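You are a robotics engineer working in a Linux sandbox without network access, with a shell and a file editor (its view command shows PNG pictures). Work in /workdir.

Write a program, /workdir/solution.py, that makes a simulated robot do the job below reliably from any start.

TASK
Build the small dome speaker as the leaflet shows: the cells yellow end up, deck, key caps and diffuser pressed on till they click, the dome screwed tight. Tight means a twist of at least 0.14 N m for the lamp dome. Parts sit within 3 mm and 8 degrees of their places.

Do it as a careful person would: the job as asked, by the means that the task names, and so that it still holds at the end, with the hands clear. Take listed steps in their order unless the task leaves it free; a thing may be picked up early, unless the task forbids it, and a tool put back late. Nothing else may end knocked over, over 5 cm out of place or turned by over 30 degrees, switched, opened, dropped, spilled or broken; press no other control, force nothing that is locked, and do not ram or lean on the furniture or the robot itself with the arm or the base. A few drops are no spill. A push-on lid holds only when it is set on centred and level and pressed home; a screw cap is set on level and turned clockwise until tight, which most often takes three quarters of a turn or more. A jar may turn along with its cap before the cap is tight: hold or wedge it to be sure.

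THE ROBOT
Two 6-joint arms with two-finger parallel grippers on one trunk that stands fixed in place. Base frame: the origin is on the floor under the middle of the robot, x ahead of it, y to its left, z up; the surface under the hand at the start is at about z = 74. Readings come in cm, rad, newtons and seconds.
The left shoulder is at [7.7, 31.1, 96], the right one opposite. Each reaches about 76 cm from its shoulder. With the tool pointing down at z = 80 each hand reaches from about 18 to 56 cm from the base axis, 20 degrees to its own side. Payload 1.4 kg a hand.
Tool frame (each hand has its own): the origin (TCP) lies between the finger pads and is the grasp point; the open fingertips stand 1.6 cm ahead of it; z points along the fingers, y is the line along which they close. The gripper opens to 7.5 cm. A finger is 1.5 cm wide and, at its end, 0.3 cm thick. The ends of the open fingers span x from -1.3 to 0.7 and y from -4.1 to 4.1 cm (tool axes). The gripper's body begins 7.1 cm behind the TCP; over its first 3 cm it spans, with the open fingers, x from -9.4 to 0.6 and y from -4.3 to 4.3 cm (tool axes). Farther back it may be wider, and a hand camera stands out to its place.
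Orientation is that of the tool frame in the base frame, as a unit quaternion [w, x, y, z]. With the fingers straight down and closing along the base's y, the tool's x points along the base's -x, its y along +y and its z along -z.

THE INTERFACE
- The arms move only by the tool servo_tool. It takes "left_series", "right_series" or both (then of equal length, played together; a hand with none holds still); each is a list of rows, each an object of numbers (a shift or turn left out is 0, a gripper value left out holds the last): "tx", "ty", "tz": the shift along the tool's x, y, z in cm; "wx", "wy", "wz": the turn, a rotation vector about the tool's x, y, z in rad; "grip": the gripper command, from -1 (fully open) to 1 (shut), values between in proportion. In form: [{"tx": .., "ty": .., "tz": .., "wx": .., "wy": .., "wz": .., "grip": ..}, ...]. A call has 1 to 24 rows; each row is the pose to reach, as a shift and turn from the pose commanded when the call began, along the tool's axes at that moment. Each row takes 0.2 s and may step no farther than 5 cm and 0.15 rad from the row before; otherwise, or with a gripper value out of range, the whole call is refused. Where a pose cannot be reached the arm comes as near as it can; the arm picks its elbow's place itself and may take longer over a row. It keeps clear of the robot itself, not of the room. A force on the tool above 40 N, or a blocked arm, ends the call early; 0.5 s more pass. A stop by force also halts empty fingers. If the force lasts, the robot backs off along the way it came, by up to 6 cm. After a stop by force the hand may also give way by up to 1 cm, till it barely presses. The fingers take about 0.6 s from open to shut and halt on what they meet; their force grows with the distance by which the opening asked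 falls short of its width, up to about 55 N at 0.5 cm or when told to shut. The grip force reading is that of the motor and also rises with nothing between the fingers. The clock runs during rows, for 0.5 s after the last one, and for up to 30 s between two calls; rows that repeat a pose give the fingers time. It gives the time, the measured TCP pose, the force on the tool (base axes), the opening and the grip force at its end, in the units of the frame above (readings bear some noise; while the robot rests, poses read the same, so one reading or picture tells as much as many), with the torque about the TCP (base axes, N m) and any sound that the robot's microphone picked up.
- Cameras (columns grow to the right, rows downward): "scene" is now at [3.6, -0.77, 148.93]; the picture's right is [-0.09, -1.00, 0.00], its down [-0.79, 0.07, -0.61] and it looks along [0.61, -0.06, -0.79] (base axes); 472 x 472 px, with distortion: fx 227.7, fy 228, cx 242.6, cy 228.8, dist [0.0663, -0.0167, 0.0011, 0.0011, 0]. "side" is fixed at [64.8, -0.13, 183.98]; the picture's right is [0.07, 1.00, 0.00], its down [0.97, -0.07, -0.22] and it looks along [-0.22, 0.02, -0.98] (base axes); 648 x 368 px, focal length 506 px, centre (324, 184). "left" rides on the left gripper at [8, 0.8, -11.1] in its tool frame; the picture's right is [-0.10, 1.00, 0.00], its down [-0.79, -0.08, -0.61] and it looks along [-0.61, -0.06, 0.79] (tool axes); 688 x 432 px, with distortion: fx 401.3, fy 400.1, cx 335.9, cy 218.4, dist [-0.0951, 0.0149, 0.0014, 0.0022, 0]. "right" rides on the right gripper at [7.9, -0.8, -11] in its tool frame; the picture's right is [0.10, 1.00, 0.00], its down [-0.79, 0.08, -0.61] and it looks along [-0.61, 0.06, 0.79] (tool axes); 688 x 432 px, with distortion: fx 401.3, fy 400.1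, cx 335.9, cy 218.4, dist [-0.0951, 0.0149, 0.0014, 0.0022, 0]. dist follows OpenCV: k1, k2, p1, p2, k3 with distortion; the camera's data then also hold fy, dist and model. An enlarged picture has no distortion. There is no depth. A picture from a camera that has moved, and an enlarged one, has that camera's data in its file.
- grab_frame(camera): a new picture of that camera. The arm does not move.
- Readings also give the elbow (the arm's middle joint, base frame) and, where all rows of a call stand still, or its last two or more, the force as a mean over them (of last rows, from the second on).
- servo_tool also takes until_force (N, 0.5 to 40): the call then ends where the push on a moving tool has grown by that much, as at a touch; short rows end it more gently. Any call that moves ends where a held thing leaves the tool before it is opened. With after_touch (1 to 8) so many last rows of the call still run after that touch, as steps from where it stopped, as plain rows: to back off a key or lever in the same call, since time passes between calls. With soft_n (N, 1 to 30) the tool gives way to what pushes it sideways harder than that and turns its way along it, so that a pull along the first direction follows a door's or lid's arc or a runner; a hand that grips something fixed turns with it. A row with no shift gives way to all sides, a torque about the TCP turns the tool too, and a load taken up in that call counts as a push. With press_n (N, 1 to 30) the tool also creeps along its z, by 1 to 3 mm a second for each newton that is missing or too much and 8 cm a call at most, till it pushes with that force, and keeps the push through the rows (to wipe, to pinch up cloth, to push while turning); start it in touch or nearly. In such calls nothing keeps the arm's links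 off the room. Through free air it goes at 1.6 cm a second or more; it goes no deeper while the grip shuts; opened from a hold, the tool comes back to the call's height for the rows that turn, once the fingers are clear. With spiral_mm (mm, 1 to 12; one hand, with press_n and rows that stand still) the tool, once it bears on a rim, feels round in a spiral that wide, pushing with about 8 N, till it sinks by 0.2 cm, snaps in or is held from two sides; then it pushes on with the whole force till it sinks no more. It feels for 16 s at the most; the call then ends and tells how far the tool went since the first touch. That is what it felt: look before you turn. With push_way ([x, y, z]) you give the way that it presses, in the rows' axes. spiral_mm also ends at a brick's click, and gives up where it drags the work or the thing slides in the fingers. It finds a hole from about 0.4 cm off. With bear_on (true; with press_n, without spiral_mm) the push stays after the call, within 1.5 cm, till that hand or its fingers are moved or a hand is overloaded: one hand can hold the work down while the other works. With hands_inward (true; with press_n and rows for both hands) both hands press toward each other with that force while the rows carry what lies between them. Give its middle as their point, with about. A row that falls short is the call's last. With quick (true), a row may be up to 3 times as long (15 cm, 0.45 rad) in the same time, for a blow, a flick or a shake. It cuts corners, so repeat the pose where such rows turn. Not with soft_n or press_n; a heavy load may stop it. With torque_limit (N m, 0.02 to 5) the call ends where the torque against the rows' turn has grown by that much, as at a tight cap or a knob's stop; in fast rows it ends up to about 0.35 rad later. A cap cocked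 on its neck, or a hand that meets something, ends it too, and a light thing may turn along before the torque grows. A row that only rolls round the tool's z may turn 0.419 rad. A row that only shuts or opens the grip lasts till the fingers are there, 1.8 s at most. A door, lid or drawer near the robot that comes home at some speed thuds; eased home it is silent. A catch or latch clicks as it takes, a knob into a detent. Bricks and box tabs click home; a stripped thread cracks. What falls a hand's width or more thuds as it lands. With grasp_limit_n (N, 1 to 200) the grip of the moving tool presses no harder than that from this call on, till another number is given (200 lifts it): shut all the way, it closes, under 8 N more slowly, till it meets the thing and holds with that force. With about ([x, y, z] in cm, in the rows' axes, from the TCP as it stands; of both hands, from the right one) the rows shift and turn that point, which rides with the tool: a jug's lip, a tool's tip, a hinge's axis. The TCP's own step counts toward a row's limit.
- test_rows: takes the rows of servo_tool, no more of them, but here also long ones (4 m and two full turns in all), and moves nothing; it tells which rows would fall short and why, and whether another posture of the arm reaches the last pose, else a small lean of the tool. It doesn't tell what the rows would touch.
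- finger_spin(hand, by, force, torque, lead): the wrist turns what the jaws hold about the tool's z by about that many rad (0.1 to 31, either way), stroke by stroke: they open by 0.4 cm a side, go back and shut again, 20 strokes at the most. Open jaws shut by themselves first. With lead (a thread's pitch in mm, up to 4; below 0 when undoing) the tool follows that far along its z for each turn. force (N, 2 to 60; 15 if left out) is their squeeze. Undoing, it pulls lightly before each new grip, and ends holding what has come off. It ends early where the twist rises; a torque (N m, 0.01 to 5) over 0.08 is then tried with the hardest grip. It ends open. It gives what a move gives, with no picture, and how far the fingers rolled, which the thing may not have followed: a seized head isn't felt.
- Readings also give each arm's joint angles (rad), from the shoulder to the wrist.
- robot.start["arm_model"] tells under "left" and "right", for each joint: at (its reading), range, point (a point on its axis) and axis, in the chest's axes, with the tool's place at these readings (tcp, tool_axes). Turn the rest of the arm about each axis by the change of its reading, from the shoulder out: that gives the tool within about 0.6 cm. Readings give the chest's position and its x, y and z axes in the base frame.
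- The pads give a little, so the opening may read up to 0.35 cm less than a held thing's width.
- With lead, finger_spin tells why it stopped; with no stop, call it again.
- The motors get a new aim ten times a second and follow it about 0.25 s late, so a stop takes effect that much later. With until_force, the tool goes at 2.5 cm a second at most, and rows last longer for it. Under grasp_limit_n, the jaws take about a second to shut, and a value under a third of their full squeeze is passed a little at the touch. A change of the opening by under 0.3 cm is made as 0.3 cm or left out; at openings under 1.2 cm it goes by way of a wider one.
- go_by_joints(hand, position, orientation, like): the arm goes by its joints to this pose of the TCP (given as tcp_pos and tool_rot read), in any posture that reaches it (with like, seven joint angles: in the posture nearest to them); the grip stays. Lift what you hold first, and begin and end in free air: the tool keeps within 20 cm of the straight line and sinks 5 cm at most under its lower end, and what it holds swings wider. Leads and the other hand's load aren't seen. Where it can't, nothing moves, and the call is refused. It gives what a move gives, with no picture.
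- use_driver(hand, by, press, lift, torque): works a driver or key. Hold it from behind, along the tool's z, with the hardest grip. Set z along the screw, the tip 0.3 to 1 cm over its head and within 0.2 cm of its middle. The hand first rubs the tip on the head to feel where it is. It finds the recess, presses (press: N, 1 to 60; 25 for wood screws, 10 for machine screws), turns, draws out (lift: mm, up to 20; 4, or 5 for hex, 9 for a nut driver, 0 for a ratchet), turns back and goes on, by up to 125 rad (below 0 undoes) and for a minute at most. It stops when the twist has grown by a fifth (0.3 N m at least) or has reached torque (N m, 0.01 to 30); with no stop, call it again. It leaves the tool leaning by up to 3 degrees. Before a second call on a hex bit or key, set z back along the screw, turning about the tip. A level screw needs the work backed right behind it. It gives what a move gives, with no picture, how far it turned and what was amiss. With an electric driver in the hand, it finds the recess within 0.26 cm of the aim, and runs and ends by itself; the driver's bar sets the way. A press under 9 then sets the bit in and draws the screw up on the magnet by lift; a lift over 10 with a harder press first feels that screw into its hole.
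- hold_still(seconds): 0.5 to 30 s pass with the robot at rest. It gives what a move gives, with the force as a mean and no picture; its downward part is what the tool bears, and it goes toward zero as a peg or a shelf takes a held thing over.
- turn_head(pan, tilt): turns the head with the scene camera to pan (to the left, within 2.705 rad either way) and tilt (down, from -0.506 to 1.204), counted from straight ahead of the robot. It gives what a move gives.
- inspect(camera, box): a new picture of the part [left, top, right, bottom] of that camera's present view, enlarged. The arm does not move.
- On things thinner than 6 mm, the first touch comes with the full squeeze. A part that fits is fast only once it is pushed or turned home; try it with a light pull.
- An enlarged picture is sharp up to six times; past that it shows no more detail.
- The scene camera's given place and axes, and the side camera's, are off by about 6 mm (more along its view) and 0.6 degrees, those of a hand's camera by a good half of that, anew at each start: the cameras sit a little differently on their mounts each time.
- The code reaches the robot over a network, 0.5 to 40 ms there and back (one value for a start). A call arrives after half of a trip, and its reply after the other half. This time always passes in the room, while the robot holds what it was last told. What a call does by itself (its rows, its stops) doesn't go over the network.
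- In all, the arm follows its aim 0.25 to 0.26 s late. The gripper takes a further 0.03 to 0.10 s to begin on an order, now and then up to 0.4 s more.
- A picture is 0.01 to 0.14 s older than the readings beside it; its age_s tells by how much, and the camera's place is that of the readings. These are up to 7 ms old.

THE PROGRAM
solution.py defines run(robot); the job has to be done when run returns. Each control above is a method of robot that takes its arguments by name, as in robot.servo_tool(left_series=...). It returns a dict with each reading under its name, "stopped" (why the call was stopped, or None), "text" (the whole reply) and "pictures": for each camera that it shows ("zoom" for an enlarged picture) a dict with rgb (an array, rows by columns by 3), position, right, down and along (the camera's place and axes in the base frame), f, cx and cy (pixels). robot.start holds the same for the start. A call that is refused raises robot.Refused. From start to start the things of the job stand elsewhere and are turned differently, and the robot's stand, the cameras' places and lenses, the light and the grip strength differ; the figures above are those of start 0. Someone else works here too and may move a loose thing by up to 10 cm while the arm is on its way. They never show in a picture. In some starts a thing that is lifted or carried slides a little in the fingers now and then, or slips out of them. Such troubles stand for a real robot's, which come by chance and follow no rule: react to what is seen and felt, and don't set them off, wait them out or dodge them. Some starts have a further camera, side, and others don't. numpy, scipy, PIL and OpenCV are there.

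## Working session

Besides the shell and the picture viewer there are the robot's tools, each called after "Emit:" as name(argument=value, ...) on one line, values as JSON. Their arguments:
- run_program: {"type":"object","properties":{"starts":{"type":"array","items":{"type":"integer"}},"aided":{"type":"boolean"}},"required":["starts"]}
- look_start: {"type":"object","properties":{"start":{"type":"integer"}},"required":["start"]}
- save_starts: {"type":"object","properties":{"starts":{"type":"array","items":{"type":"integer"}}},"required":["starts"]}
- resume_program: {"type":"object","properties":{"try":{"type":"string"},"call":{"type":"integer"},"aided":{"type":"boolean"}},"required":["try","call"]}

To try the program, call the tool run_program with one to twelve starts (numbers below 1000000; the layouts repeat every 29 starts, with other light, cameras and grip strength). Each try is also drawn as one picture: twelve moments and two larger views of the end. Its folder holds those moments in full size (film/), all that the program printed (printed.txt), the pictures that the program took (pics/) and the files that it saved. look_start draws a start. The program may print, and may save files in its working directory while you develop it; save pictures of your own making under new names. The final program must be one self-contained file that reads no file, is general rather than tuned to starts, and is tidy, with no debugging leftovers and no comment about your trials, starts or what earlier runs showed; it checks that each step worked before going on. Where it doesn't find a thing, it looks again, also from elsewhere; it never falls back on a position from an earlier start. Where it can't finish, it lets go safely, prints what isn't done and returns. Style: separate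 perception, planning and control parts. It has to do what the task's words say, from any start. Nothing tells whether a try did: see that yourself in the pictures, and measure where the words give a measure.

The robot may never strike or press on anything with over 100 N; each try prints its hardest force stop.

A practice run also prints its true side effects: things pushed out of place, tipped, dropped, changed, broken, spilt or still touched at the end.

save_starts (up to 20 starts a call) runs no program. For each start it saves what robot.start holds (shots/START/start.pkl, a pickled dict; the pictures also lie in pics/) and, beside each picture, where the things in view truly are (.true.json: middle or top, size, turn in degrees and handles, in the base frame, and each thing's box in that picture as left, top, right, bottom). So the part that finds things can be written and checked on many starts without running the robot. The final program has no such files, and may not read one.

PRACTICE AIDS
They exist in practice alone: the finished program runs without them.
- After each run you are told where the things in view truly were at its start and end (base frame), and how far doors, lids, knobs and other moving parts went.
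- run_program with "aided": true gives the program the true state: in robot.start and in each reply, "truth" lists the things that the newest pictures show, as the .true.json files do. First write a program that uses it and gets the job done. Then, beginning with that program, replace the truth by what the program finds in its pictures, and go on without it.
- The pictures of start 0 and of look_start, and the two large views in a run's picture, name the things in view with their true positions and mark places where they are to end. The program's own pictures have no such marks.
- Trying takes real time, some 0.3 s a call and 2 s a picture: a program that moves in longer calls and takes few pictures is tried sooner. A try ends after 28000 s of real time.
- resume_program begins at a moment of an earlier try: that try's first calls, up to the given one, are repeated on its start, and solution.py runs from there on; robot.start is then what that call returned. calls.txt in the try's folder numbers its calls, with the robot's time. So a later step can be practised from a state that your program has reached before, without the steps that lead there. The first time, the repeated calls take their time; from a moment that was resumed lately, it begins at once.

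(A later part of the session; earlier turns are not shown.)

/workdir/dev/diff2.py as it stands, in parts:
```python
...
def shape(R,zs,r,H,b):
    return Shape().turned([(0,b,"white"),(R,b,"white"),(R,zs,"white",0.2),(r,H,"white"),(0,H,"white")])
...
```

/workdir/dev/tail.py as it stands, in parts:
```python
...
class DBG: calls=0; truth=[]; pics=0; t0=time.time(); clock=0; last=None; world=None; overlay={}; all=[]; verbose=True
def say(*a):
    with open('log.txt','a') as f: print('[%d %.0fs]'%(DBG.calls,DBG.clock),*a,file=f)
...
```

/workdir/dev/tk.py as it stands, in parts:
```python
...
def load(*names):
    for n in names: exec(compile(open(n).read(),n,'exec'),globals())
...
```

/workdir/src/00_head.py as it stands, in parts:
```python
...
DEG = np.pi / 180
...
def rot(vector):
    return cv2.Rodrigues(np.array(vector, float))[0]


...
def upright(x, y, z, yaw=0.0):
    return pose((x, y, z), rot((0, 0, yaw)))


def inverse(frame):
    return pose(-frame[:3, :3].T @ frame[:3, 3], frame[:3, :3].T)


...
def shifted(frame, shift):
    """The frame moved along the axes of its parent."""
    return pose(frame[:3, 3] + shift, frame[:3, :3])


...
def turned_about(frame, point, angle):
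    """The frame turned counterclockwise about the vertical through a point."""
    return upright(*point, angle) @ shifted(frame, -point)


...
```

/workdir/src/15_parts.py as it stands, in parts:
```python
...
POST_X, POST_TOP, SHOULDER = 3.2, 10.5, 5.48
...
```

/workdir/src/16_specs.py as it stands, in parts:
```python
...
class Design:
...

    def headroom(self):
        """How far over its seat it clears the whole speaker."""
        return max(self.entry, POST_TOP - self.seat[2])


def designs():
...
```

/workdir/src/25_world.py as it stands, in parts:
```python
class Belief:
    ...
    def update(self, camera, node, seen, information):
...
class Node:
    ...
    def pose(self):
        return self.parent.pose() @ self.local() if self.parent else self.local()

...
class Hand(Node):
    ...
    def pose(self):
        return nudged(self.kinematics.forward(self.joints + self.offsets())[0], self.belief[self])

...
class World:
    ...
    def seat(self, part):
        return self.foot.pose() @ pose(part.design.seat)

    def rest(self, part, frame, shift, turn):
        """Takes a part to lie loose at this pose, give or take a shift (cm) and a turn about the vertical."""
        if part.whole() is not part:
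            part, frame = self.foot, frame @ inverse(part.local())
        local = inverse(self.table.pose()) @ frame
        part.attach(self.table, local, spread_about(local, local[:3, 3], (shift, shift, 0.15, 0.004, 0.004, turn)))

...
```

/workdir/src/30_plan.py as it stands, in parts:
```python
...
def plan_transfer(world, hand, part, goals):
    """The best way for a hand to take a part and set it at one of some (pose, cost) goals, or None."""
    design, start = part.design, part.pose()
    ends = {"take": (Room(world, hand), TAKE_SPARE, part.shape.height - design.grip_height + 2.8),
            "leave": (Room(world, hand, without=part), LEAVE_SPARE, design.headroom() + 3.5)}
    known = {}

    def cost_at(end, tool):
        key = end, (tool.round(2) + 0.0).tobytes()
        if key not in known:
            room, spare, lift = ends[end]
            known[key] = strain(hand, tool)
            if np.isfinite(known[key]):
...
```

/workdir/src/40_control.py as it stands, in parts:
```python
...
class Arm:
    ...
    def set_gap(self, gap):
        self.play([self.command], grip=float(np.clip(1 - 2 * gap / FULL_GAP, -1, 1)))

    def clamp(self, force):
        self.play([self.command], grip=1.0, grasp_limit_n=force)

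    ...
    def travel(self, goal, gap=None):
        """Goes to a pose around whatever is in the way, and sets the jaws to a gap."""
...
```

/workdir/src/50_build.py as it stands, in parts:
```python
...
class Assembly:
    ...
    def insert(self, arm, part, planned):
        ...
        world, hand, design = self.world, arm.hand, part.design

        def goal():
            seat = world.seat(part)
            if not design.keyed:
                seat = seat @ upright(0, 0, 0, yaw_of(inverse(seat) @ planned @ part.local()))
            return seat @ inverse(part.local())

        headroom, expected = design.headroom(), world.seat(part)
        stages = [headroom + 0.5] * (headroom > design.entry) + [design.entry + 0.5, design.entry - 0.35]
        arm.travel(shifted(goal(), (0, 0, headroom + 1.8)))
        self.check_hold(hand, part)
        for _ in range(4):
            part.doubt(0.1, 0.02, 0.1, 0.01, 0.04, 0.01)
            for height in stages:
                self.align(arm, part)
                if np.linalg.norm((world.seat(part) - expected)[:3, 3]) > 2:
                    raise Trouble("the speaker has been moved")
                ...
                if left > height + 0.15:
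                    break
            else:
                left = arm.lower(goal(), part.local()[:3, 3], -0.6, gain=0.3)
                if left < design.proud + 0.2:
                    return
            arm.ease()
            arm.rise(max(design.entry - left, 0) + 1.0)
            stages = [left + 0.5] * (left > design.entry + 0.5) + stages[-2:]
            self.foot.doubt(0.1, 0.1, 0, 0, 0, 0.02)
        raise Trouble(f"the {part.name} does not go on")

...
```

```bash
cd /workdir; python3 - <<'EOF'
def sub(path,a,b):
    s=open(path).read(); assert s.count(a)==1,(path,a,s.count(a)); open(path,'w').write(s.replace(a,b))
sub('src/16_specs.py','''
    def headroom(self):
        """How far over its seat it clears the whole speaker."""
        return max(self.entry, POST_TOP - self.seat[2])
''','')
sub('src/25_world.py','''    def rest(self, part''','''    def headroom(self, part):
        """How far over its seat a part clears all that has been built."""
        top = max((each.design.seat[2] + each.shape.height for each in self.parts if each.done), default=0.0)
        return max(part.design.entry, top - part.design.seat[2])

    def rest(self, part''')
sub('src/30_plan.py',"design.headroom() + 3.5","world.headroom(part) + 3.0")
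sub('src/50_build.py',"design.headroom(), world.seat(part)","world.headroom(part), world.seat(part)")
sub('src/50_build.py',"(headroom > design.entry)","(headroom > design.entry + 1)")
EOF
python3 - <<'EOF'
import pickle
keys={s:round(float(sum(pickle.load(open(f'/workdir/shots/{s}/start.pkl','rb'))['right_tcp_pos'])),2) for s in range(20)}
assert len(set(keys.values()))==20
open('/workdir/dev/faults.py','w').write('''

# ---------------- fault injection for practice ----------------
KEYS=%r
'''%{v:k for k,v in keys.items()}+r'''
FAULTS={}
def _key(robot):
    k=float(sum(robot.start['right_tcp_pos'])); return KEYS[min(KEYS,key=lambda x:abs(x-k))]
def _pop(kind,name):
    for f in DBG.faults:
        if f[0]==kind and f[1]==name: DBG.faults.remove(f); say('FAULT',f); print(DBG.calls,'FAULT',f); return f[2:]
def _shift(part,dx,dy,yaw):
    part.frame=shifted(turned_about(part.frame,part.frame[:3,3],yaw*DEG),(dx,dy,0))
_T=Assembly.take
def _take(s,arm,part,grip):
    _T(s,arm,part,grip)
    f=_pop('speaker',part.name)
    if f: _shift(s.foot,*f)
    f=_pop('slide',part.name)
    if f:
        piv=pose((0,0,1.0)); part.frame=pose((f[0],0,f[1]))@piv@pose((0,0,0),rot((0,f[2]*DEG,0)))@inverse(piv)@part.frame
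    f=_pop('drop',part.name)
    if f:
        if f[0]: arm.travel(shifted(arm.hand.pose(),f))
        arm.set_gap(arm.hand.gap+1.2); arm.clamp(200)
Assembly.take=_take
_G=Assembly.grasp
def _grasp(s,arm,part,grip):
    if part.done and getattr(DBG,'strokes',0)==1:
        f=_pop('speaker','stroke')
        if f: _shift(s.foot,*f)
    DBG.strokes=getattr(DBG,'strokes',0)+part.done
    f=_pop('loose',part.name)
    if f: _shift(part,*f)
    _G(s,arm,part,grip)
Assembly.grasp=_grasp
_SI=sites
def sites(world):
    f=_pop('site','')
    if f: DBG.site=f
    if not hasattr(DBG,'site'): return _SI(world)
    x,y,yaw=DBG.site
    return [(world.table.pose()@upright(x,y,0,(turn+yaw)*DEG),(turn/40)**2) for turn in range(-170,181,10)]
_run2=run
def run(robot):
    DBG.faults=list(FAULTS.get(_key(robot),[])); _run2(robot)
''')
EOF
cat > dev/f1.py <<'EOF'
FAULTS.update({
 0:[('speaker','cell',-5,6,20),('speaker','deck',4,-7,-15),('speaker','stroke',-3,5,10)],
 1:[('speaker','board',-6,-5,-25),('speaker','red key cap',-2,8,20),('loose','dome',-3,2,0)],
 2:[('speaker','spacer',2,9,10),('speaker','diffuser',-4,-6,25),('loose','grille',2,2,0)],
 3:[('speaker','driver',-7,2,-20),('speaker','dome',2,-3,15),('loose','cell',2,-2,0)],
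 4:[('speaker','grille',-3,-8,25),('speaker','yellow key cap',2,2,-10),('loose','foot',3,-2,20)],
 6:[('speaker','cell',2,2,-10),('speaker','grille',2,-2,10),('speaker','dome',-6,6,-20),('speaker','spacer',-1,1,10)],
 7:[('slide','cell',0.3,0.3,8),('slide','board',0.2,-0.2,-8),('slide','spacer',-0.2,0.2,10),('slide','driver',0.3,0.2,8),('slide','grille',0.3,-0.4,6),('slide','deck',0.3,0.1,-7),('slide','red key cap',0.2,0.1,10),('slide','diffuser',0.3,-0.3,10),('slide','dome',-0.3,0.4,-10),('slide','foot',0.2,0.4,5)],
 8:[('site','',25,7,-40)],
 10:[('site','',35,-8,-130)],
 11:[('drop','board',0),('drop','spacer',0),('drop','deck',0),('drop','red key cap',0),('drop','dome',0)],
 12:[('drop','foot',0),('drop','cell',0),('drop','driver',0),('drop','grille',0),('drop','diffuser',0)],
 13:[('drop','board',-12,0,6),('drop','driver',-14,-2,8),('drop','deck',-15,6,8),('drop','dome',-12,8,8)],
})
EOF
./mk.sh dev/tail.py dev/faults.py dev/f1.py
```

```text
2187 solution.py
```

Emit:
run_program(starts=[0,1,2,3,4,6,7,8,10,11,12,13], aided=true)

```text
start 0: the program ran to its end; ended at 118 s after 97 calls; force stops 0; side effects: lamp cell0 is still touched; picture: runs/018_start0/film.png
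truly, at the start (base frame, cm): speaker foot middle [49.0, -6.7, 79.2], turned 94.0 degrees; battery cell middle [44.7, 22.7, 76.1], turned -90.0 degrees; battery cell middle [44.7, 17.2, 76.1], turned -90.0 degrees; circuit board middle [54.0, 23.2, 75.1], turned -65.0 degrees; spacer sleeve middle [44.7, 33.7, 75.2], turned -90.0 degrees; spacer sleeve middle [44.7, 28.2, 75.2], turned -90.0 degrees; speaker driver middle [54.0, 35.2, 75.4], turned -120.0 degrees; grille sleeve middle [50.4, -40.2, 78.9], turned -102.0 degrees; lamp deck middle [53.7, -26.1, 75.4], turned -67.0 degrees; power key cap middle [45.4, -19.7, 74.9], turned -102.0 degrees; light key cap middle [44.4, -24.1, 74.9], turned -102.0 degrees; light diffuser middle [40.7, -41.2, 76.3], turned -102.0 degrees; lamp dome middle [43.8, -31.8, 77.6], turned -102.0 degrees; right speaker tray middle [48.9, -31.7, 74.7], turned -102.0 degrees; left speaker tray middle [50.5, 27.7, 74.7], turned -90.0 degrees
truly, at the end (base frame, cm): speaker foot middle [32.6, 0.5, 79.2], turned -89.0 degrees; battery cell middle [44.4, 22.8, 78.1], turned -90.0 degrees; battery cell middle [44.7, 17.2, 76.1], turned -90.0 degrees; circuit board middle [54.0, 23.2, 75.1], turned -65.0 degrees; spacer sleeve middle [44.7, 33.7, 75.2], turned -90.0 degrees; spacer sleeve middle [44.7, 28.2, 75.2], turned -90.0 degrees; speaker driver middle [54.0, 35.2, 75.4], turned -120.0 degrees; grille sleeve middle [50.4, -40.2, 78.9], turned -102.0 degrees; lamp deck middle [53.7, -26.1, 75.4], turned -67.0 degrees; power key cap middle [45.4, -19.7, 74.9], turned -102.0 degrees; light key cap middle [44.4, -24.1, 74.9], turned -102.0 degrees; light diffuser middle [40.7, -41.2, 76.3], turned -102.0 degrees; lamp dome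 middle [43.8, -31.8, 77.6], turned -102.0 degrees; left speaker tray middle [50.5, 27.7, 74.7], turned -90.0 degrees; right speaker tray middle [48.9, -31.7, 74.7], turned -102.0 degrees; speaker leaflet middle [76.1, -2.2, 87.3], turned -96.0 degrees
97 FAULT ('speaker', 'cell', -5, 6, 20)
EXC ^^^^^^^^^^^^^^^^^^^^^
  File "solution.py", line 1886, in insert
    stages = [headroom + 0.5] * (headroom > design.entry + 1) + [design.entry + 0.5, design.entry - 0.35]
             ~~~~~~~~~~~~~~~~~^~~~~~~~~~~~~~~~~~~~~~~~~~~~~~~
TypeError: can't multiply sequence by non-int of type 'numpy.bool'

start 1: the program ran to its end; ended at 114 s after 94 calls; force stops 0; side effects: lamp cell0 is still touched; picture: runs/018_start1/film.png
truly, at the start (base frame, cm): speaker foot middle [57.6, -11.0, 79.2], turned 130.0 degrees; battery cell middle [44.7, 12.7, 76.1], turned -90.0 degrees; battery cell middle [44.7, 7.2, 76.1], turned -90.0 degrees; circuit board middle [54.0, 13.2, 75.1], turned -65.0 degrees; spacer sleeve middle [44.7, 23.7, 75.2], turned -90.0 degrees; spacer sleeve middle [44.7, 18.2, 75.2], turned -90.0 degrees; speaker driver middle [54.0, 25.2, 75.4], turned -120.0 degrees; grille sleeve middle [56.3, -47.7, 78.9], turned -85.0 degrees; lamp deck middle [55.3, -33.3, 75.4], turned -50.0 degrees; power key cap middle [45.4, -29.7, 74.9], turned -85.0 degrees; light key cap middle [45.8, -34.2, 74.9], turned -85.0 degrees; light diffuser middle [47.5, -51.6, 76.3], turned -85.0 degrees; lamp dome middle [47.5, -41.7, 77.6], turned -85.0 degrees; right speaker tray middle [52.4, -40.1, 74.7], turned -85.0 degrees; left speaker tray middle [50.5, 17.7, 74.7], turned -90.0 degrees
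truly, at the end (base frame, cm): speaker foot middle [32.5, -0.5, 79.2], turned -89.0 degrees; battery cell middle [44.7, 12.7, 78.1], turned -90.0 degrees; battery cell middle [44.7, 7.2, 76.1], turned -90.0 degrees; circuit board middle [54.0, 13.2, 75.1], turned -65.0 degrees; spacer sleeve middle [44.7, 23.7, 75.2], turned -90.0 degrees; spacer sleeve middle [44.7, 18.2, 75.2], turned -90.0 degrees; speaker driver middle [54.0, 25.2, 75.4], turned -120.0 degrees; grille sleeve middle [56.3, -47.7, 78.9], turned -85.0 degrees; lamp deck middle [55.3, -33.3, 75.4], turned -50.0 degrees; light diffuser middle [47.5, -51.6, 76.3], turned -85.0 degrees; lamp dome middle [47.5, -41.7, 77.6], turned -85.0 degrees; left speaker tray middle [50.5, 17.7, 74.7], turned -90.0 degrees; speaker leaflet middle [79.7, -12.8, 87.3], turned -86.0 degrees; right speaker tray middle [52.4, -40.1, 74.7], turned -85.0 degrees
EXC ^^^^^^^^^^^^^^^^^^^^^
  File "solution.py", line 1886, in insert
    stages = [headroom + 0.5] * (headroom > design.entry + 1) + [design.entry + 0.5, design.entry - 0.35]
             ~~~~~~~~~~~~~~~~~^~~~~~~~~~~~~~~~~~~~~~~~~~~~~~~
TypeError: can't multiply sequence by non-int of type 'numpy.bool'

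start 2: the program ran to its end; ended at 112 s after 95 calls; force stops 0; side effects: lamp cell1 is still touched; picture: runs/018_start2/film.png
truly, at the start (base frame, cm): speaker foot middle [48.2, -15.2, 79.2], turned -96.0 degrees; battery cell middle [44.7, 7.7, 76.1], turned -90.0 degrees; battery cell middle [44.7, 2.2, 76.1], turned -90.0 degrees; circuit board middle [54.0, 8.2, 75.1], turned -65.0 degrees; spacer sleeve middle [44.7, 18.7, 75.2], turned -90.0 degrees; spacer sleeve middle [44.7, 13.2, 75.2], turned -90.0 degrees; speaker driver middle [54.0, 20.2, 75.4], turned -120.0 degrees; grille sleeve middle [53.0, -52.8, 78.9], turned -99.0 degrees; lamp deck middle [55.5, -38.5, 75.4], turned -64.0 degrees; power key cap middle [46.8, -32.6, 74.9], turned -99.0 degrees; light key cap middle [46.1, -37.0, 74.9], turned -99.0 degrees; light diffuser middle [43.4, -54.3, 76.3], turned -99.0 degrees; lamp dome middle [45.9, -44.8, 77.6], turned -99.0 degrees; right speaker tray middle [51.1, -44.4, 74.7], turned -99.0 degrees; left speaker tray middle [50.5, 12.7, 74.7], turned -90.0 degrees
truly, at the end (base frame, cm): speaker foot middle [32.5, -0.3, 79.2], turned -81.0 degrees; battery cell middle [44.7, 7.7, 76.1], turned -90.0 degrees; battery cell middle [44.5, 2.4, 78.2], turned -90.0 degrees; circuit board middle [54.0, 8.2, 75.1], turned -65.0 degrees; spacer sleeve middle [44.7, 18.7, 75.2], turned -90.0 degrees; spacer sleeve middle [44.7, 13.2, 75.2], turned -90.0 degrees; speaker driver middle [54.0, 20.2, 75.4], turned -120.0 degrees; grille sleeve middle [53.0, -52.8, 78.9], turned -99.0 degrees; lamp deck middle [55.5, -38.5, 75.4], turned -64.0 degrees; light diffuser middle [43.4, -54.3, 76.3], turned -99.0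 degrees; lamp dome middle [45.9, -44.8, 77.6], turned -99.0 degrees; left speaker tray middle [50.5, 12.7, 74.7], turned -90.0 degrees; speaker leaflet middle [77.1, -13.5, 87.3], turned -83.0 degrees; right speaker tray middle [51.1, -44.4, 74.7], turned -99.0 degrees
EXC ^^^^^^^^^^^^^^^^^^^^^
  File "solution.py", line 1886, in insert
    stages = [headroom + 0.5] * (headroom > design.entry + 1) + [design.entry + 0.5, design.entry - 0.35]
             ~~~~~~~~~~~~~~~~~^~~~~~~~~~~~~~~~~~~~~~~~~~~~~~~
TypeError: can't multiply sequence by non-int of type 'numpy.bool'

start 3: the program ran to its end; ended at 149 s after 126 calls; force stops 0; side effects: lamp cell1 is still touched; picture: runs/018_start3/film.png
truly, at the start (base frame, cm): speaker foot middle [56.6, -2.4, 79.2], turned 102.0 degrees; battery cell middle [44.7, 17.7, 76.1], turned -90.0 degrees; battery cell middle [44.7, 12.2, 76.1], turned -90.0 degrees; circuit board middle [54.0, 18.2, 75.1], turned -65.0 degrees; spacer sleeve middle [44.7, 28.7, 75.2], turned -90.0 degrees; spacer sleeve middle [44.7, 23.2, 75.2], turned -90.0 degrees; speaker driver middle [54.0, 30.2, 75.4], turned -120.0 degrees; grille sleeve middle [51.1, -45.8, 78.9], turned -104.0 degrees; lamp deck middle [54.8, -31.7, 75.4], turned -69.0 degrees; power key cap middle [46.6, -25.2, 74.9], turned -104.0 degrees; light key cap middle [45.5, -29.5, 74.9], turned -104.0 degrees; light diffuser middle [41.4, -46.5, 76.3], turned -104.0 degrees; lamp dome middle [44.7, -37.2, 77.6], turned -104.0 degrees; right speaker tray middle [49.8, -37.2, 74.7], turned -104.0 degrees; left speaker tray middle [50.5, 22.7, 74.7], turned -90.0 degrees; speaker leaflet middle [77.1, -11.4, 87.3], turned -87.0 degrees
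truly, at the end (base frame, cm): speaker foot middle [33.3, -0.2, 79.2], turned -100.0 degrees; battery cell middle [44.7, 17.7, 76.1], turned -90.0 degrees; battery cell middle [44.5, 12.2, 78.1], turned -90.0 degrees; circuit board middle [54.0, 18.2, 75.1], turned -65.0 degrees; spacer sleeve middle [44.7, 28.7, 75.2], turned -90.0 degrees; spacer sleeve middle [44.7, 23.2, 75.2], turned -90.0 degrees; speaker driver middle [54.0, 30.2, 75.4], turned -120.0 degrees; grille sleeve middle [51.1, -45.8, 78.9], turned -104.0 degrees; lamp deck middle [54.8, -31.7, 75.4], turned -69.0 degrees; light diffuser middle [41.4, -46.5, 76.3], turned -104.0 degrees; lamp dome middle [44.7, -37.2, 77.6], turned -104.0 degrees; left speaker tray middle [50.5, 22.7, 74.7], turned -90.0 degrees; right speaker tray middle [49.8, -37.2, 74.7], turned -104.0 degrees; speaker leaflet middle [77.1, -11.4, 87.3], turned -87.0 degrees
84 FAULT ('loose', 'cell', 2, -2, 0)
88 the cell is not under the hand
EXC ^^^^^^^^^^^^^^^^^^^^^
  File "solution.py", line 1886, in insert
    stages = [headroom + 0.5] * (headroom > design.entry + 1) + [design.entry + 0.5, design.entry - 0.35]
             ~~~~~~~~~~~~~~~~~^~~~~~~~~~~~~~~~~~~~~~~~~~~~~~~
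TypeError: can't multiply sequence by non-int of type 'numpy.bool'

start 4: the program ran to its end; ended at 145 s after 125 calls; force stops 0; side effects: lamp cell1 is still touched; picture: runs/018_start4/film.png
truly, at the start (base frame, cm): speaker foot middle [51.3, -21.6, 79.2], turned 77.0 degrees; battery cell middle [44.7, 7.7, 76.1], turned -90.0 degrees; battery cell middle [44.7, 2.2, 76.1], turned -90.0 degrees; circuit board middle [54.0, 8.2, 75.1], turned -65.0 degrees; spacer sleeve middle [44.7, 18.7, 75.2], turned -90.0 degrees; spacer sleeve middle [44.7, 13.2, 75.2], turned -90.0 degrees; speaker driver middle [54.0, 20.2, 75.4], turned -120.0 degrees; grille sleeve middle [55.6, -52.1, 78.9], turned -81.0 degrees; lamp deck middle [53.7, -37.8, 75.4], turned -46.0 degrees; power key cap middle [43.6, -34.8, 74.9], turned -81.0 degrees; light key cap middle [44.3, -39.2, 74.9], turned -81.0 degrees; light diffuser middle [47.0, -56.5, 76.3], turned -81.0 degrees; lamp dome middle [46.5, -46.7, 77.6], turned -81.0 degrees; right speaker tray middle [51.2, -44.7, 74.7], turned -81.0 degrees; left speaker tray middle [50.5, 12.7, 74.7], turned -90.0 degrees
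truly, at the end (base frame, cm): speaker foot middle [33.0, -0.2, 79.2], turned -90.0 degrees; battery cell middle [44.7, 7.7, 76.1], turned -90.0 degrees; battery cell middle [44.6, 2.2, 78.1], turned -90.0 degrees; circuit board middle [54.0, 8.2, 75.1], turned -65.0 degrees; spacer sleeve middle [44.7, 18.7, 75.2], turned -90.0 degrees; spacer sleeve middle [44.7, 13.2, 75.2], turned -90.0 degrees; speaker driver middle [54.0, 20.2, 75.4], turned -120.0 degrees; grille sleeve middle [55.6, -52.1, 78.9], turned -81.0 degrees; lamp deck middle [53.7, -37.8, 75.4], turned -46.0 degrees; light diffuser middle [47.0, -56.5, 76.3], turned -81.0 degrees; lamp dome middle [46.5, -46.7, 77.6], turned -81.0 degrees; left speaker tray middle [50.5, 12.7, 74.7], turned -90.0 degrees; speaker leaflet middle [81.2, -15.4, 87.3], turned -101.0 degrees; right speaker tray middle [51.2, -44.7, 74.7], turned -81.0 degrees
26 FAULT ('loose', 'foot', 3, -2, 20)
31 the foot is not under the hand
EXC ^^^^^^^^^^^^^^^^^^^^^
  File "solution.py", line 1886, in insert
    stages = [headroom + 0.5] * (headroom > design.entry + 1) + [design.entry + 0.5, design.entry - 0.35]
             ~~~~~~~~~~~~~~~~~^~~~~~~~~~~~~~~~~~~~~~~~~~~~~~~
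TypeError: can't multiply sequence by non-int of type 'numpy.bool'

start 6: the program ran to its end; ended at 107 s after 93 calls; force stops 0; side effects: lamp cell0 is still touched; picture: runs/018_start6/film.png
truly, at the start (base frame, cm): speaker foot middle [54.3, -13.7, 79.2], turned -90.0 degrees; battery cell middle [49.7, 7.7, 76.1], turned -90.0 degrees; battery cell middle [49.7, 2.2, 76.1], turned -90.0 degrees; circuit board middle [59.0, 8.2, 75.1], turned -65.0 degrees; spacer sleeve middle [49.7, 18.7, 75.2], turned -90.0 degrees; spacer sleeve middle [49.7, 13.2, 75.2], turned -90.0 degrees; speaker driver middle [59.0, 20.2, 75.4], turned -120.0 degrees; grille sleeve middle [59.7, -55.2, 78.9], turned -94.0 degrees; lamp deck middle [60.9, -40.7, 75.4], turned -59.0 degrees; power key cap middle [51.8, -35.6, 74.9], turned -94.0 degrees; light key cap middle [51.5, -40.1, 74.9], turned -94.0 degrees; light diffuser middle [50.3, -57.5, 76.3], turned -94.0 degrees; lamp dome middle [51.9, -47.8, 77.6], turned -94.0 degrees; right speaker tray middle [57.0, -47.0, 74.7], turned -94.0 degrees; left speaker tray middle [55.5, 12.7, 74.7], turned -90.0 degrees
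truly, at the end (base frame, cm): speaker foot middle [29.1, 5.2, 79.2], turned -87.0 degrees; battery cell middle [49.4, 8.2, 78.0], turned -91.0 degrees; battery cell middle [49.5, 2.5, 76.1], turned -91.0 degrees; circuit board middle [58.9, 8.3, 75.1], turned -66.0 degrees; spacer sleeve middle [49.7, 18.9, 75.2], turned -91.0 degrees; spacer sleeve middle [49.7, 13.4, 75.2], turned -91.0 degrees; speaker driver middle [59.1, 20.3, 75.4], turned -121.0 degrees; grille sleeve middle [59.7, -55.2, 78.9], turned -94.0 degrees; lamp deck middle [60.9, -40.7, 75.4], turned -59.0 degrees; light diffuser middle [50.3, -57.5, 76.3], turned -94.0 degrees; lamp dome middle [51.9, -47.8, 77.6], turned -94.0 degrees; left speaker tray middle [55.5, 12.9, 74.7], turned -91.0 degrees; speaker leaflet middle [84.5, -16.8, 87.3], turned -83.0 degrees
93 FAULT ('speaker', 'cell', 2, 2, -10)
EXC ^^^^^^^^^^^^^^^^^^^^^
  File "solution.py", line 1886, in insert
    stages = [headroom + 0.5] * (headroom > design.entry + 1) + [design.entry + 0.5, design.entry - 0.35]
             ~~~~~~~~~~~~~~~~~^~~~~~~~~~~~~~~~~~~~~~~~~~~~~~~
TypeError: can't multiply sequence by non-int of type 'numpy.bool'

start 7: the program ran to its end; ended at 126 s after 101 calls; force stops 0; side effects: lamp cell0 is still touched; picture: runs/018_start7/film.png
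truly, at the start (base frame, cm): speaker foot middle [57.0, -4.2, 79.2], turned 68.0 degrees; battery cell middle [44.7, 22.7, 76.1], turned -90.0 degrees; battery cell middle [44.7, 17.2, 76.1], turned -90.0 degrees; circuit board middle [54.0, 23.2, 75.1], turned -65.0 degrees; spacer sleeve middle [44.7, 33.7, 75.2], turned -90.0 degrees; spacer sleeve middle [44.7, 28.2, 75.2], turned -90.0 degrees; speaker driver middle [54.0, 35.2, 75.4], turned -120.0 degrees; grille sleeve middle [52.3, -37.2, 78.9], turned -92.0 degrees; lamp deck middle [53.0, -22.7, 75.4], turned -57.0 degrees; power key cap middle [43.7, -17.9, 74.9], turned -92.0 degrees; light key cap middle [43.5, -22.4, 74.9], turned -92.0 degrees; light diffuser middle [43.0, -39.9, 76.3], turned -92.0 degrees; lamp dome middle [44.3, -30.2, 77.6], turned -92.0 degrees; left speaker tray middle [50.5, 27.7, 74.7], turned -90.0 degrees; right speaker tray middle [49.3, -29.1, 74.7], turned -92.0 degrees
truly, at the end (base frame, cm): speaker foot middle [32.2, -0.5, 79.2], turned -41.0 degrees; battery cell middle [44.5, 22.7, 78.2], turned -90.0 degrees; battery cell middle [44.7, 17.2, 76.1], turned -90.0 degrees; circuit board middle [54.0, 23.2, 75.1], turned -65.0 degrees; spacer sleeve middle [44.7, 33.7, 75.2], turned -90.0 degrees; spacer sleeve middle [44.7, 28.2, 75.2], turned -90.0 degrees; speaker driver middle [54.0, 35.2, 75.4], turned -120.0 degrees; grille sleeve middle [52.3, -37.2, 78.9], turned -92.0 degrees; lamp deck middle [53.0, -22.7, 75.4], turned -57.0 degrees; light diffuser middle [43.0, -39.9, 76.3], turned -92.0 degrees; lamp dome middle [44.3, -30.2, 77.6], turned -92.0 degrees; left speaker tray middle [50.5, 27.7, 74.7], turned -90.0 degrees; right speaker tray middle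 [49.3, -29.1, 74.7], turned -92.0 degrees; speaker leaflet middle [79.9, -0.2, 87.3], turned -98.0 degrees
48 FAULT ('slide', 'foot', 0.2, 0.4, 5)
101 FAULT ('slide', 'cell', 0.3, 0.3, 8)
EXC ^^^^^^^^^^^^^^^^^^^^^
  File "solution.py", line 1886, in insert
    stages = [headroom + 0.5] * (headroom > design.entry + 1) + [design.entry + 0.5, design.entry - 0.35]
             ~~~~~~~~~~~~~~~~~^~~~~~~~~~~~~~~~~~~~~~~~~~~~~~~
TypeError: can't multiply sequence by non-int of type 'numpy.bool'

start 8: the program ran to its end; ended at 130 s after 107 calls; force stops 0; side effects: lamp cell0 is still touched; picture: runs/018_start8/film.png
truly, at the start (base frame, cm): speaker foot middle [58.5, -3.8, 79.2], turned 47.0 degrees; battery cell middle [45.8, 22.7, 76.1], turned -89.0 degrees; battery cell middle [45.8, 17.2, 76.1], turned -89.0 degrees; circuit board middle [55.1, 23.3, 75.1], turned -64.0 degrees; spacer sleeve middle [45.6, 33.7, 75.2], turned -89.0 degrees; spacer sleeve middle [45.7, 28.2, 75.2], turned -89.0 degrees; speaker driver middle [54.9, 35.3, 75.4], turned -119.0 degrees; grille sleeve middle [48.9, -39.0, 78.9], turned -110.0 degrees; lamp deck middle [54.1, -25.5, 75.4], turned -75.0 degrees; power key cap middle [46.7, -18.0, 74.9], turned -110.0 degrees; light key cap middle [45.2, -22.3, 74.9], turned -110.0 degrees; light diffuser middle [39.2, -38.7, 76.3], turned -110.0 degrees; lamp dome middle [43.5, -29.8, 77.6], turned -110.0 degrees; right speaker tray middle [48.6, -30.4, 74.7], turned -110.0 degrees; left speaker tray middle [51.5, 27.7, 74.7], turned -89.0 degrees
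truly, at the end (base frame, cm): speaker foot middle [24.8, 6.7, 79.2], turned -20.0 degrees; battery cell middle [45.5, 22.8, 78.1], turned -89.0 degrees; battery cell middle [45.8, 17.2, 76.1], turned -89.0 degrees; circuit board middle [55.1, 23.3, 75.1], turned -64.0 degrees; spacer sleeve middle [45.6, 33.7, 75.2], turned -89.0 degrees; spacer sleeve middle [45.7, 28.2, 75.2], turned -89.0 degrees; speaker driver middle [54.9, 35.3, 75.4], turned -119.0 degrees; grille sleeve middle [48.9, -39.0, 78.9], turned -110.0 degrees; lamp deck middle [54.1, -25.5, 75.4], turned -75.0 degrees; power key cap middle [46.7, -18.0, 74.9], turned -110.0 degrees; light key cap middle [45.2, -22.3, 74.9], turned -110.0 degrees; light diffuser middle [39.2, -38.7, 76.3], turned -110.0 degrees; lamp dome middle [43.5, -29.8, 77.6], turned -110.0 degrees; left speaker tray middle [51.5, 27.7, 74.7], turned -89.0 degrees; speaker leaflet middle [78.8, 0.7, 87.3], turned -86.0 degrees; right speaker tray middle [48.6, -30.4, 74.7], turned -110.0 degrees
29 FAULT ('site', '', 25, 7, -40)
EXC ^^^^^^^^^^^^^^^^^^^^^
  File "solution.py", line 1886, in insert
    stages = [headroom + 0.5] * (headroom > design.entry + 1) + [design.entry + 0.5, design.entry - 0.35]
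             ~~~~~~~~~~~~~~~~~^~~~~~~~~~~~~~~~~~~~~~~~~~~~~~~
TypeError: can't multiply sequence by non-int of type 'numpy.bool'

start 10: the program ran to its end; ended at 114 s after 97 calls; force stops 0; side effects: lamp cell0 is still touched; picture: runs/018_start10/film.png
truly, at the start (base frame, cm): speaker foot middle [55.1, -11.0, 79.2], turned -83.0 degrees; battery cell middle [44.7, 17.7, 76.1], turned -90.0 degrees; battery cell middle [44.7, 12.2, 76.1], turned -90.0 degrees; circuit board middle [54.0, 18.2, 75.1], turned -65.0 degrees; spacer sleeve middle [44.7, 23.2, 75.2], turned -90.0 degrees; speaker driver middle [54.0, 30.2, 75.4], turned -120.0 degrees; grille sleeve middle [55.6, -44.7, 78.9], turned -83.0 degrees; lamp deck middle [54.2, -30.2, 75.4], turned -48.0 degrees; power key cap middle [44.3, -26.9, 74.9], turned -83.0 degrees; light key cap middle [44.8, -31.3, 74.9], turned -83.0 degrees; light diffuser middle [46.8, -48.7, 76.3], turned -83.0 degrees; lamp dome middle [46.7, -38.9, 77.6], turned -83.0 degrees; right speaker tray middle [51.5, -37.1, 74.7], turned -83.0 degrees; left speaker tray middle [50.5, 22.7, 74.7], turned -90.0 degrees
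truly, at the end (base frame, cm): speaker foot middle [35.7, -8.3, 79.2], turned -130.0 degrees; battery cell middle [44.2, 17.7, 78.2], turned -90.0 degrees; battery cell middle [44.7, 12.2, 76.1], turned -90.0 degrees; circuit board middle [54.0, 18.2, 75.1], turned -65.0 degrees; spacer sleeve middle [44.7, 28.7, 75.2], turned -90.0 degrees; spacer sleeve middle [44.7, 23.2, 75.2], turned -90.0 degrees; speaker driver middle [54.0, 30.2, 75.4], turned -120.0 degrees; grille sleeve middle [55.6, -44.7, 78.9], turned -83.0 degrees; lamp deck middle [54.2, -30.2, 75.4], turned -48.0 degrees; light diffuser middle [46.8, -48.7, 76.3], turned -83.0 degrees; lamp dome middle [46.7, -38.9, 77.6], turned -83.0 degrees; left speaker tray middle [50.5, 22.7, 74.7], turned -90.0 degrees; right speaker tray middle [51.5, -37.1, 74.7], turned -83.0 degrees
27 FAULT ('site', '', 35, -8, -130)
EXC ^^^^^^^^^^^^^^^^^^^^^
  File "solution.py", line 1886, in insert
    stages = [headroom + 0.5] * (headroom > design.entry + 1) + [design.entry + 0.5, design.entry - 0.35]
             ~~~~~~~~~~~~~~~~~^~~~~~~~~~~~~~~~~~~~~~~~~~~~~~~
TypeError: can't multiply sequence by non-int of type 'numpy.bool'

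start 11: the program ran to its end; ended at 117 s after 96 calls; force stops 0; side effects: lamp cell1 is still touched; picture: runs/018_start11/film.png
truly, at the start (base frame, cm): speaker foot middle [50.9, -11.8, 79.2], turned 117.0 degrees; battery cell middle [49.7, 17.7, 76.1], turned -90.0 degrees; battery cell middle [49.7, 12.2, 76.1], turned -90.0 degrees; circuit board middle [59.0, 18.2, 75.1], turned -65.0 degrees; speaker driver middle [59.0, 30.2, 75.4], turned -120.0 degrees; grille sleeve middle [56.5, -44.6, 78.9], turned -97.0 degrees; lamp deck middle [58.6, -30.2, 75.4], turned -62.0 degrees; light diffuser middle [47.1, -46.5, 76.3], turned -97.0 degrees; lamp dome middle [49.2, -36.9, 77.6], turned -97.0 degrees; right speaker tray middle [54.3, -36.3, 74.7], turned -97.0 degrees; left speaker tray middle [55.5, 22.7, 74.7], turned -90.0 degrees
truly, at the end (base frame, cm): speaker foot middle [32.9, -0.3, 79.2], turned -89.0 degrees; battery cell middle [49.7, 17.7, 76.1], turned -90.0 degrees; battery cell middle [49.5, 12.2, 77.9], turned -90.0 degrees; circuit board middle [59.0, 18.2, 75.1], turned -65.0 degrees; spacer sleeve middle [49.7, 28.7, 75.2], turned -90.0 degrees; spacer sleeve middle [49.7, 23.2, 75.2], turned -90.0 degrees; speaker driver middle [59.0, 30.2, 75.4], turned -120.0 degrees; grille sleeve middle [56.5, -44.6, 78.9], turned -97.0 degrees; lamp deck middle [58.6, -30.2, 75.4], turned -62.0 degrees; light diffuser middle [47.1, -46.5, 76.3], turned -97.0 degrees; lamp dome middle [49.2, -36.9, 77.6], turned -97.0 degrees; left speaker tray middle [55.5, 22.7, 74.7], turned -90.0 degrees; speaker leaflet middle [82.4, -13.2, 87.3], turned -89.0 degrees; right speaker tray middle [54.3, -36.3, 74.7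], turned -97.0 degrees
EXC ^^^^^^^^^^^^^^^^^^^^^
  File "solution.py", line 1886, in insert
    stages = [headroom + 0.5] * (headroom > design.entry + 1) + [design.entry + 0.5, design.entry - 0.35]
             ~~~~~~~~~~~~~~~~~^~~~~~~~~~~~~~~~~~~~~~~~~~~~~~~
TypeError: can't multiply sequence by non-int of type 'numpy.bool'

start 12: the program ran to its end; ended at 154 s after 132 calls; force stops 0; side effects: none; picture: runs/018_start12/film.png
truly, at the start (base frame, cm): speaker foot middle [55.8, 0.0, 79.2], turned -109.0 degrees; battery cell middle [44.7, 22.7, 76.1], turned -90.0 degrees; battery cell middle [44.7, 17.2, 76.1], turned -90.0 degrees; circuit board middle [54.0, 23.2, 75.1], turned -65.0 degrees; spacer sleeve middle [44.7, 33.7, 75.2], turned -90.0 degrees; spacer sleeve middle [44.7, 28.2, 75.2], turned -90.0 degrees; speaker driver middle [54.0, 35.2, 75.4], turned -120.0 degrees; grille sleeve middle [51.3, -40.0, 78.9], turned -101.0 degrees; lamp deck middle [54.2, -25.8, 75.4], turned -66.0 degrees; power key cap middle [45.7, -19.6, 74.9], turned -101.0 degrees; light key cap middle [44.9, -24.0, 74.9], turned -101.0 degrees; light diffuser middle [41.7, -41.2, 76.3], turned -101.0 degrees; lamp dome middle [44.5, -31.8, 77.6], turned -101.0 degrees; right speaker tray middle [49.6, -31.5, 74.7], turned -101.0 degrees; left speaker tray middle [50.5, 27.7, 74.7], turned -90.0 degrees
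truly, at the end (base frame, cm): speaker foot middle [32.3, -0.9, 79.2], turned -80.0 degrees; battery cell middle [44.5, 22.8, 76.1], turned -90.0 degrees; battery cell middle [44.7, 17.2, 76.1], turned -90.0 degrees; circuit board middle [54.0, 23.2, 75.1], turned -65.0 degrees; spacer sleeve middle [44.7, 33.7, 75.2], turned -90.0 degrees; spacer sleeve middle [44.7, 28.2, 75.2], turned -90.0 degrees; speaker driver middle [54.0, 35.2, 75.4], turned -120.0 degrees; grille sleeve middle [51.3, -40.0, 78.9], turned -101.0 degrees; lamp deck middle [54.2, -25.8, 75.4], turned -66.0 degrees; light diffuser middle [41.7, -41.2, 76.3], turned -101.0 degrees; lamp dome middle [44.5, -31.8, 77.6], turned -101.0 degrees; left speaker tray middle [50.5, 27.7, 74.7], turned -90.0 degrees; right speaker tray middle [49.6, -31.5, 74.7], turned -101.0 degrees; speaker leaflet middle [79.0, -2.0, 87.3], turned -97.0 degrees
34 the foot is not under the hand
79 FAULT ('drop', 'foot', 0)
130 FAULT ('drop', 'cell', 0)
EXC ^^^^^^^^^^^^^^^^^^^^^
  File "solution.py", line 1886, in insert
    stages = [headroom + 0.5] * (headroom > design.entry + 1) + [design.entry + 0.5, design.entry - 0.35]
             ~~~~~~~~~~~~~~~~~^~~~~~~~~~~~~~~~~~~~~~~~~~~~~~~
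TypeError: can't multiply sequence by non-int of type 'numpy.bool'

start 13: the program ran to its end; ended at 121 s after 102 calls; force stops 0; side effects: lamp cell0 is still touched; picture: runs/018_start13/film.png
truly, at the start (base frame, cm): speaker foot middle [56.0, -5.7, 79.2], turned 103.0 degrees; battery cell middle [44.7, 12.7, 76.1], turned -90.0 degrees; battery cell middle [44.7, 7.2, 76.1], turned -90.0 degrees; circuit board middle [54.0, 13.2, 75.1], turned -65.0 degrees; spacer sleeve middle [44.7, 18.2, 75.2], turned -90.0 degrees; speaker driver middle [54.0, 25.2, 75.4], turned -120.0 degrees; grille sleeve middle [55.3, -49.1, 78.9], turned -86.0 degrees; lamp deck middle [54.5, -34.6, 75.4], turned -51.0 degrees; light key cap middle [45.0, -35.4, 74.9], turned -86.0 degrees; light diffuser middle [46.3, -52.8, 76.3], turned -86.0 degrees; lamp dome middle [46.6, -43.0, 77.6], turned -86.0 degrees; left speaker tray middle [50.5, 17.7, 74.7], turned -90.0 degrees; right speaker tray middle [51.5, -41.4, 74.7], turned -86.0 degrees
truly, at the end (base frame, cm): speaker foot middle [33.2, -0.1, 79.2], turned -100.0 degrees; battery cell middle [44.5, 12.8, 78.1], turned -90.0 degrees; battery cell middle [44.7, 7.2, 76.1], turned -90.0 degrees; circuit board middle [54.0, 13.2, 75.1], turned -65.0 degrees; spacer sleeve middle [44.7, 23.7, 75.2], turned -90.0 degrees; spacer sleeve middle [44.7, 18.2, 75.2], turned -90.0 degrees; speaker driver middle [54.0, 25.2, 75.4], turned -120.0 degrees; grille sleeve middle [55.3, -49.1, 78.9], turned -86.0 degrees; lamp deck middle [54.5, -34.6, 75.4], turned -51.0 degrees; light diffuser middle [46.3, -52.8, 76.3], turned -86.0 degrees; lamp dome middle [46.6, -43.0, 77.6], turned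 -86.0 degrees; left speaker tray middle [50.5, 17.7, 74.7], turned -90.0 degrees; speaker leaflet middle [81.4, -7.7, 87.3], turned -99.0 degrees; right speaker tray middle [51.5, -41.4, 74.7], turned -86.0 degrees
EXC ^^^^^^^^^^^^^^^^^^^^^
  File "solution.py", line 1886, in insert
    stages = [headroom + 0.5] * (headroom > design.entry + 1) + [design.entry + 0.5, design.entry - 0.35]
             ~~~~~~~~~~~~~~~~~^~~~~~~~~~~~~~~~~~~~~~~~~~~~~~~
TypeError: can't multiply sequence by non-int of type 'numpy.bool'
```

```bash
cd /workdir; python3 - <<'EOF'
def sub(path,a,b):
    s=open(path).read(); assert s.count(a)==1,(path,a,s.count(a)); open(path,'w').write(s.replace(a,b))
sub('src/50_build.py',"""        stages = [headroom + 0.5] * (headroom > design.entry + 1) + [design.entry + 0.5, design.entry - 0.35]
""","""        final = [design.entry + 0.5, design.entry - 0.35]
        stages = [headroom + 0.5, *final] if headroom > design.entry + 1 else final
""")
sub('src/50_build.py',"""            stages = [left + 0.5] * (left > design.entry + 0.5) + stages[-2:]
""","""            stages = [left + 0.5, *final] if left > final[0] else final
""")
EOF
cut -c1-180 runs/018_start6/log.txt | sed -n 1,60p
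```

```text
[4 4s] travel l [25. 45. 98.] h34 t-0 miss [-0.01 -0.08 -0.25] gap 7.5
[6 7s] travel r [ 24. -48.  98.] h-40 t-0 miss [-0.11 -0.05  0.21] gap 7.5
[15 8s] find board True [58.44  8.44 74.93] -66
[15 8s] find foot True [ 53.56 -13.48  79.46] -91
[15 8s] find grille True [ 58.85 -55.07  78.68] 0
[15 8s] find driver True [58.79 20.24 75.22] 60
[15 8s] find deck True [ 60.24 -40.66  75.24] -58
[15 8s] find dome True [ 51.26 -47.81  77.41] 0
[15 8s] find cell True [49.5   7.78 75.92] 0
[15 8s] find cell True [49.45  2.27 75.92] 0
[15 8s] find spacer True [49.5  13.29 75.  ] 0
[15 8s] find spacer True [49.54 18.81 75.  ] -0
[15 8s] find red key cap True [ 51.14 -35.53  74.75] 0
[15 8s] find yellow key cap True [ 50.81 -40.01  74.75] 0
[15 8s] find diffuser True [ 49.45 -57.37  76.08] -0
[15 8s] STEP bring_foot foot
[18 26s] travel r [ 41.25 -17.8   91.9 ] h19 t35 miss [ 0.14 -0.08  0.19] gap 7.5
[19 26s] mount right True 0.74 [-0.26 -0.19  0.24]
[20 26s]   sight p10 r foot OK sc 0.67 n 273 col 0.63 sur 2 d [0.08 1.11 0.09] [-0.1  1.8 -3.8] err [-0.39  0.24  0.22] yaw -0.8 lean 0.1/0
[22 31s] travel r [ 48.37 -21.09  94.82] h54 t20 miss [-0.05  0.32  0.05] gap 7.5
[23 31s]   sight p11 r foot OK sc 0.65 n 419 col 0.74 sur 1 d [ 0.1  -0.09 -0.05] [-0.1 -0.5  0.2] err [-0.47  0.19  0.22] yaw -0.5 lean 0.1/0
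[25 36s] travel r [ 44.76 -10.91  94.81] h-16 t20 miss [ 0.15 -0.37 -0.27] gap 7.5
[26 36s]   sight p12 r foot OK sc 0.66 n 422 col 0.60 sur 4 d [0.07 0.07 0.2 ] [0.1 0.2 0. ] err [-0.32  0.23  0.18] yaw -0.3 lean 0.2/0
[30 45s] travel r [ 53.7  -16.84  87.57] h30 t12 miss [-0.04  0.25  0.27] gap 1.74
[31 45s]   sight p13 r foot OK sc 0.63 n 447 col 0.77 sur 1 d [-0.04 -0.01  0.04] [0.1 0.1 0.1] err [-0.31  0.2   0.15] yaw -0.2 lean 0.2/0
[36 49s] lower r to 2.60 left 2.61 miss [ 0.03 -0.08  2.61] [0.05 0.05 0.02] F [1.3 0.3 0.1]
[37 49s]   sight p14 r foot OK sc 0.64 n 431 col 0.81 sur 0 d [ 0.01 -0.01  0.  ] [0.1 0.1 0.1] err [-0.33  0.2   0.17] yaw -0.2 lean 0.2/0
[42 53s] lower r to 0.00 left -0.09 miss [ 0.    0.03 -0.09] [-0.06  0.04 -0.05] F [0.7 0.8 0.3]
[43 54s] clamp gap 0.52
[45 55s]   sight p15 r foot OK sc 0.66 n 347 col 0.74 sur 0 d [-0.04  0.06  0.02] [0.1 0.1 0.1] err [-0.4   0.25  0.2 ] yaw -0.0 lean 0.9/1
[47 59s] travel r [32.32 -3.35 85.49] h40 t12 miss [-0.04 -0.43 -0.68] gap 0.52
[48 59s]   sight p16 r foot OK sc 0.67 n 344 col 0.77 sur 2 d [-0.01  0.1  -0.01] [ 0.2 -0.  -1. ] err [-0.54  0.26  0.38] yaw 1.0 lean 0.9/1
[52 62s] lower r to -1.00 left 0.35 miss [0.12 0.01 0.35] [ 0.17 -0.16  0.14] F [ 1.  -1.8  2.1]
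[56 66s]   sight p17 r foot OK sc 0.65 n 433 col 0.78 sur 7 d [-0.08 -0.09  0.42] [-0.2  0.7 -0.1] err [-0.6   0.29  0.27] yaw 0.8 lean 0.2/0
[59 71s] travel r [ 23.04 -19.46  98.94] h65 t40 miss [0.19 0.22 0.17] gap 7.5
[62 76s] travel l [23.51  9.87 91.9 ] h-49 t35 miss [0.31 0.22 0.06] gap 7.5
[63 76s] mount left True 0.78 [-0.11 -0.34 -0.28]
[64 76s]   sight p19 l foot OK sc 0.63 n 263 col 0.76 sur 13 d [-0.21  0.09 -1.17] [-2.4  1.  -1.1] err [-0.33  0.13  0.23] yaw -0.1 lean 0.3/0
[67 82s] travel l [23.22  2.09 94.83] h-14 t20 miss [ 0.08  0.24 -0.01] gap 7.5
[68 82s]   sight p20 l foot OK sc 0.74 n 394 col 0.64 sur 16 d [-0.15  0.2   0.61] [ 0.  -0.  -0.6] err [ 0.03 -0.22  0.17] yaw -0.8 lean 0.4/0
[70 87s] travel l [31.71  8.85 94.77] h-84 t20 miss [ 0.03 -0.3   0.  ] gap 7.5
[71 87s]   sight p21 l foot OK sc 0.65 n 406 col 0.66 sur 1 d [ 0.14 -0.02 -0.01] [-0.2 -0.2 -0.3] err [ 0.07 -0.28  0.17] yaw -0.8 lean 0.4/0
[71 87s] DONE foot [32.74 -0.56  0.18 -0.    0.01 -1.43] [('speaker foot', [32.7, -0.3, 79.2], -81.0), ('lamp deck', [60.9, -40.7, 75.4], -59.0)]
[71 87s] STEP fit cell
[74 92s] travel l [48.97  7.4  82.39] h-28 t20 miss [-0.34 -0.19  0.21] gap 2.94
[75 92s]   sight p22 l cell OK sc 0.53 n 161 col 0.71 sur 8 d [-0.16  0.39  0.29] [ 0.8  1.9 -0.3] err [ 0.5  -1.14 -0.17]  lean 0.1/0
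[77 96s] travel l [49.89  6.98 80.58] h-30 t8 miss [ 0.07 -0.02  0.22] gap 2.94
[78 96s]   sight p23 l cell OK sc 0.51 n 168 col 0.78 sur 6 d [-0.23  0.06  0.26] [ 0.5  1.2 -0.1] err [ 0.36 -1.14 -0.11]  lean 0.2/0
[86 102s] lower l to 1.55 left 1.29 miss [-0.1   0.04  1.29] [ 0.03  0.34 -0.22] F [ 7.1 -3.2  0.1]
[87 102s]   sight p24 l cell OK sc 0.53 n 164 col 0.76 sur 14 d [-0.05 -0.04  0.16] [ 0.9  1.5 -0.2] err [ 0.34 -1.2  -0.16]  lean 0.2/0
[90 104s] lower l to 0.00 left -0.01 miss [-0.09  0.04 -0.01] [0.02 0.02 0.05] F [ 0.7 -0.2 -0.3]
[91 105s] clamp gap 1.67
[93 107s]   sight p25 l cell OK sc 0.61 n 104 col 0.73 sur 1 d [ 0.03 -0.04 -0.03] [0.5 1.4 0. ] err [ 0.32 -1.29 -0.16]  lean 2.1/1
[93 107s] FAULT ('speaker', 'cell', 2, 2, -10)
[93 107s] EXC Traceback (most recent call last):
  File "solution.py", line 2125, in run
    try: _run(Spy(robot))
         ~~~~^^^^^^^^^^^^
  File "solution.py", line 2030, in run
    Assembly(robot).build()
```

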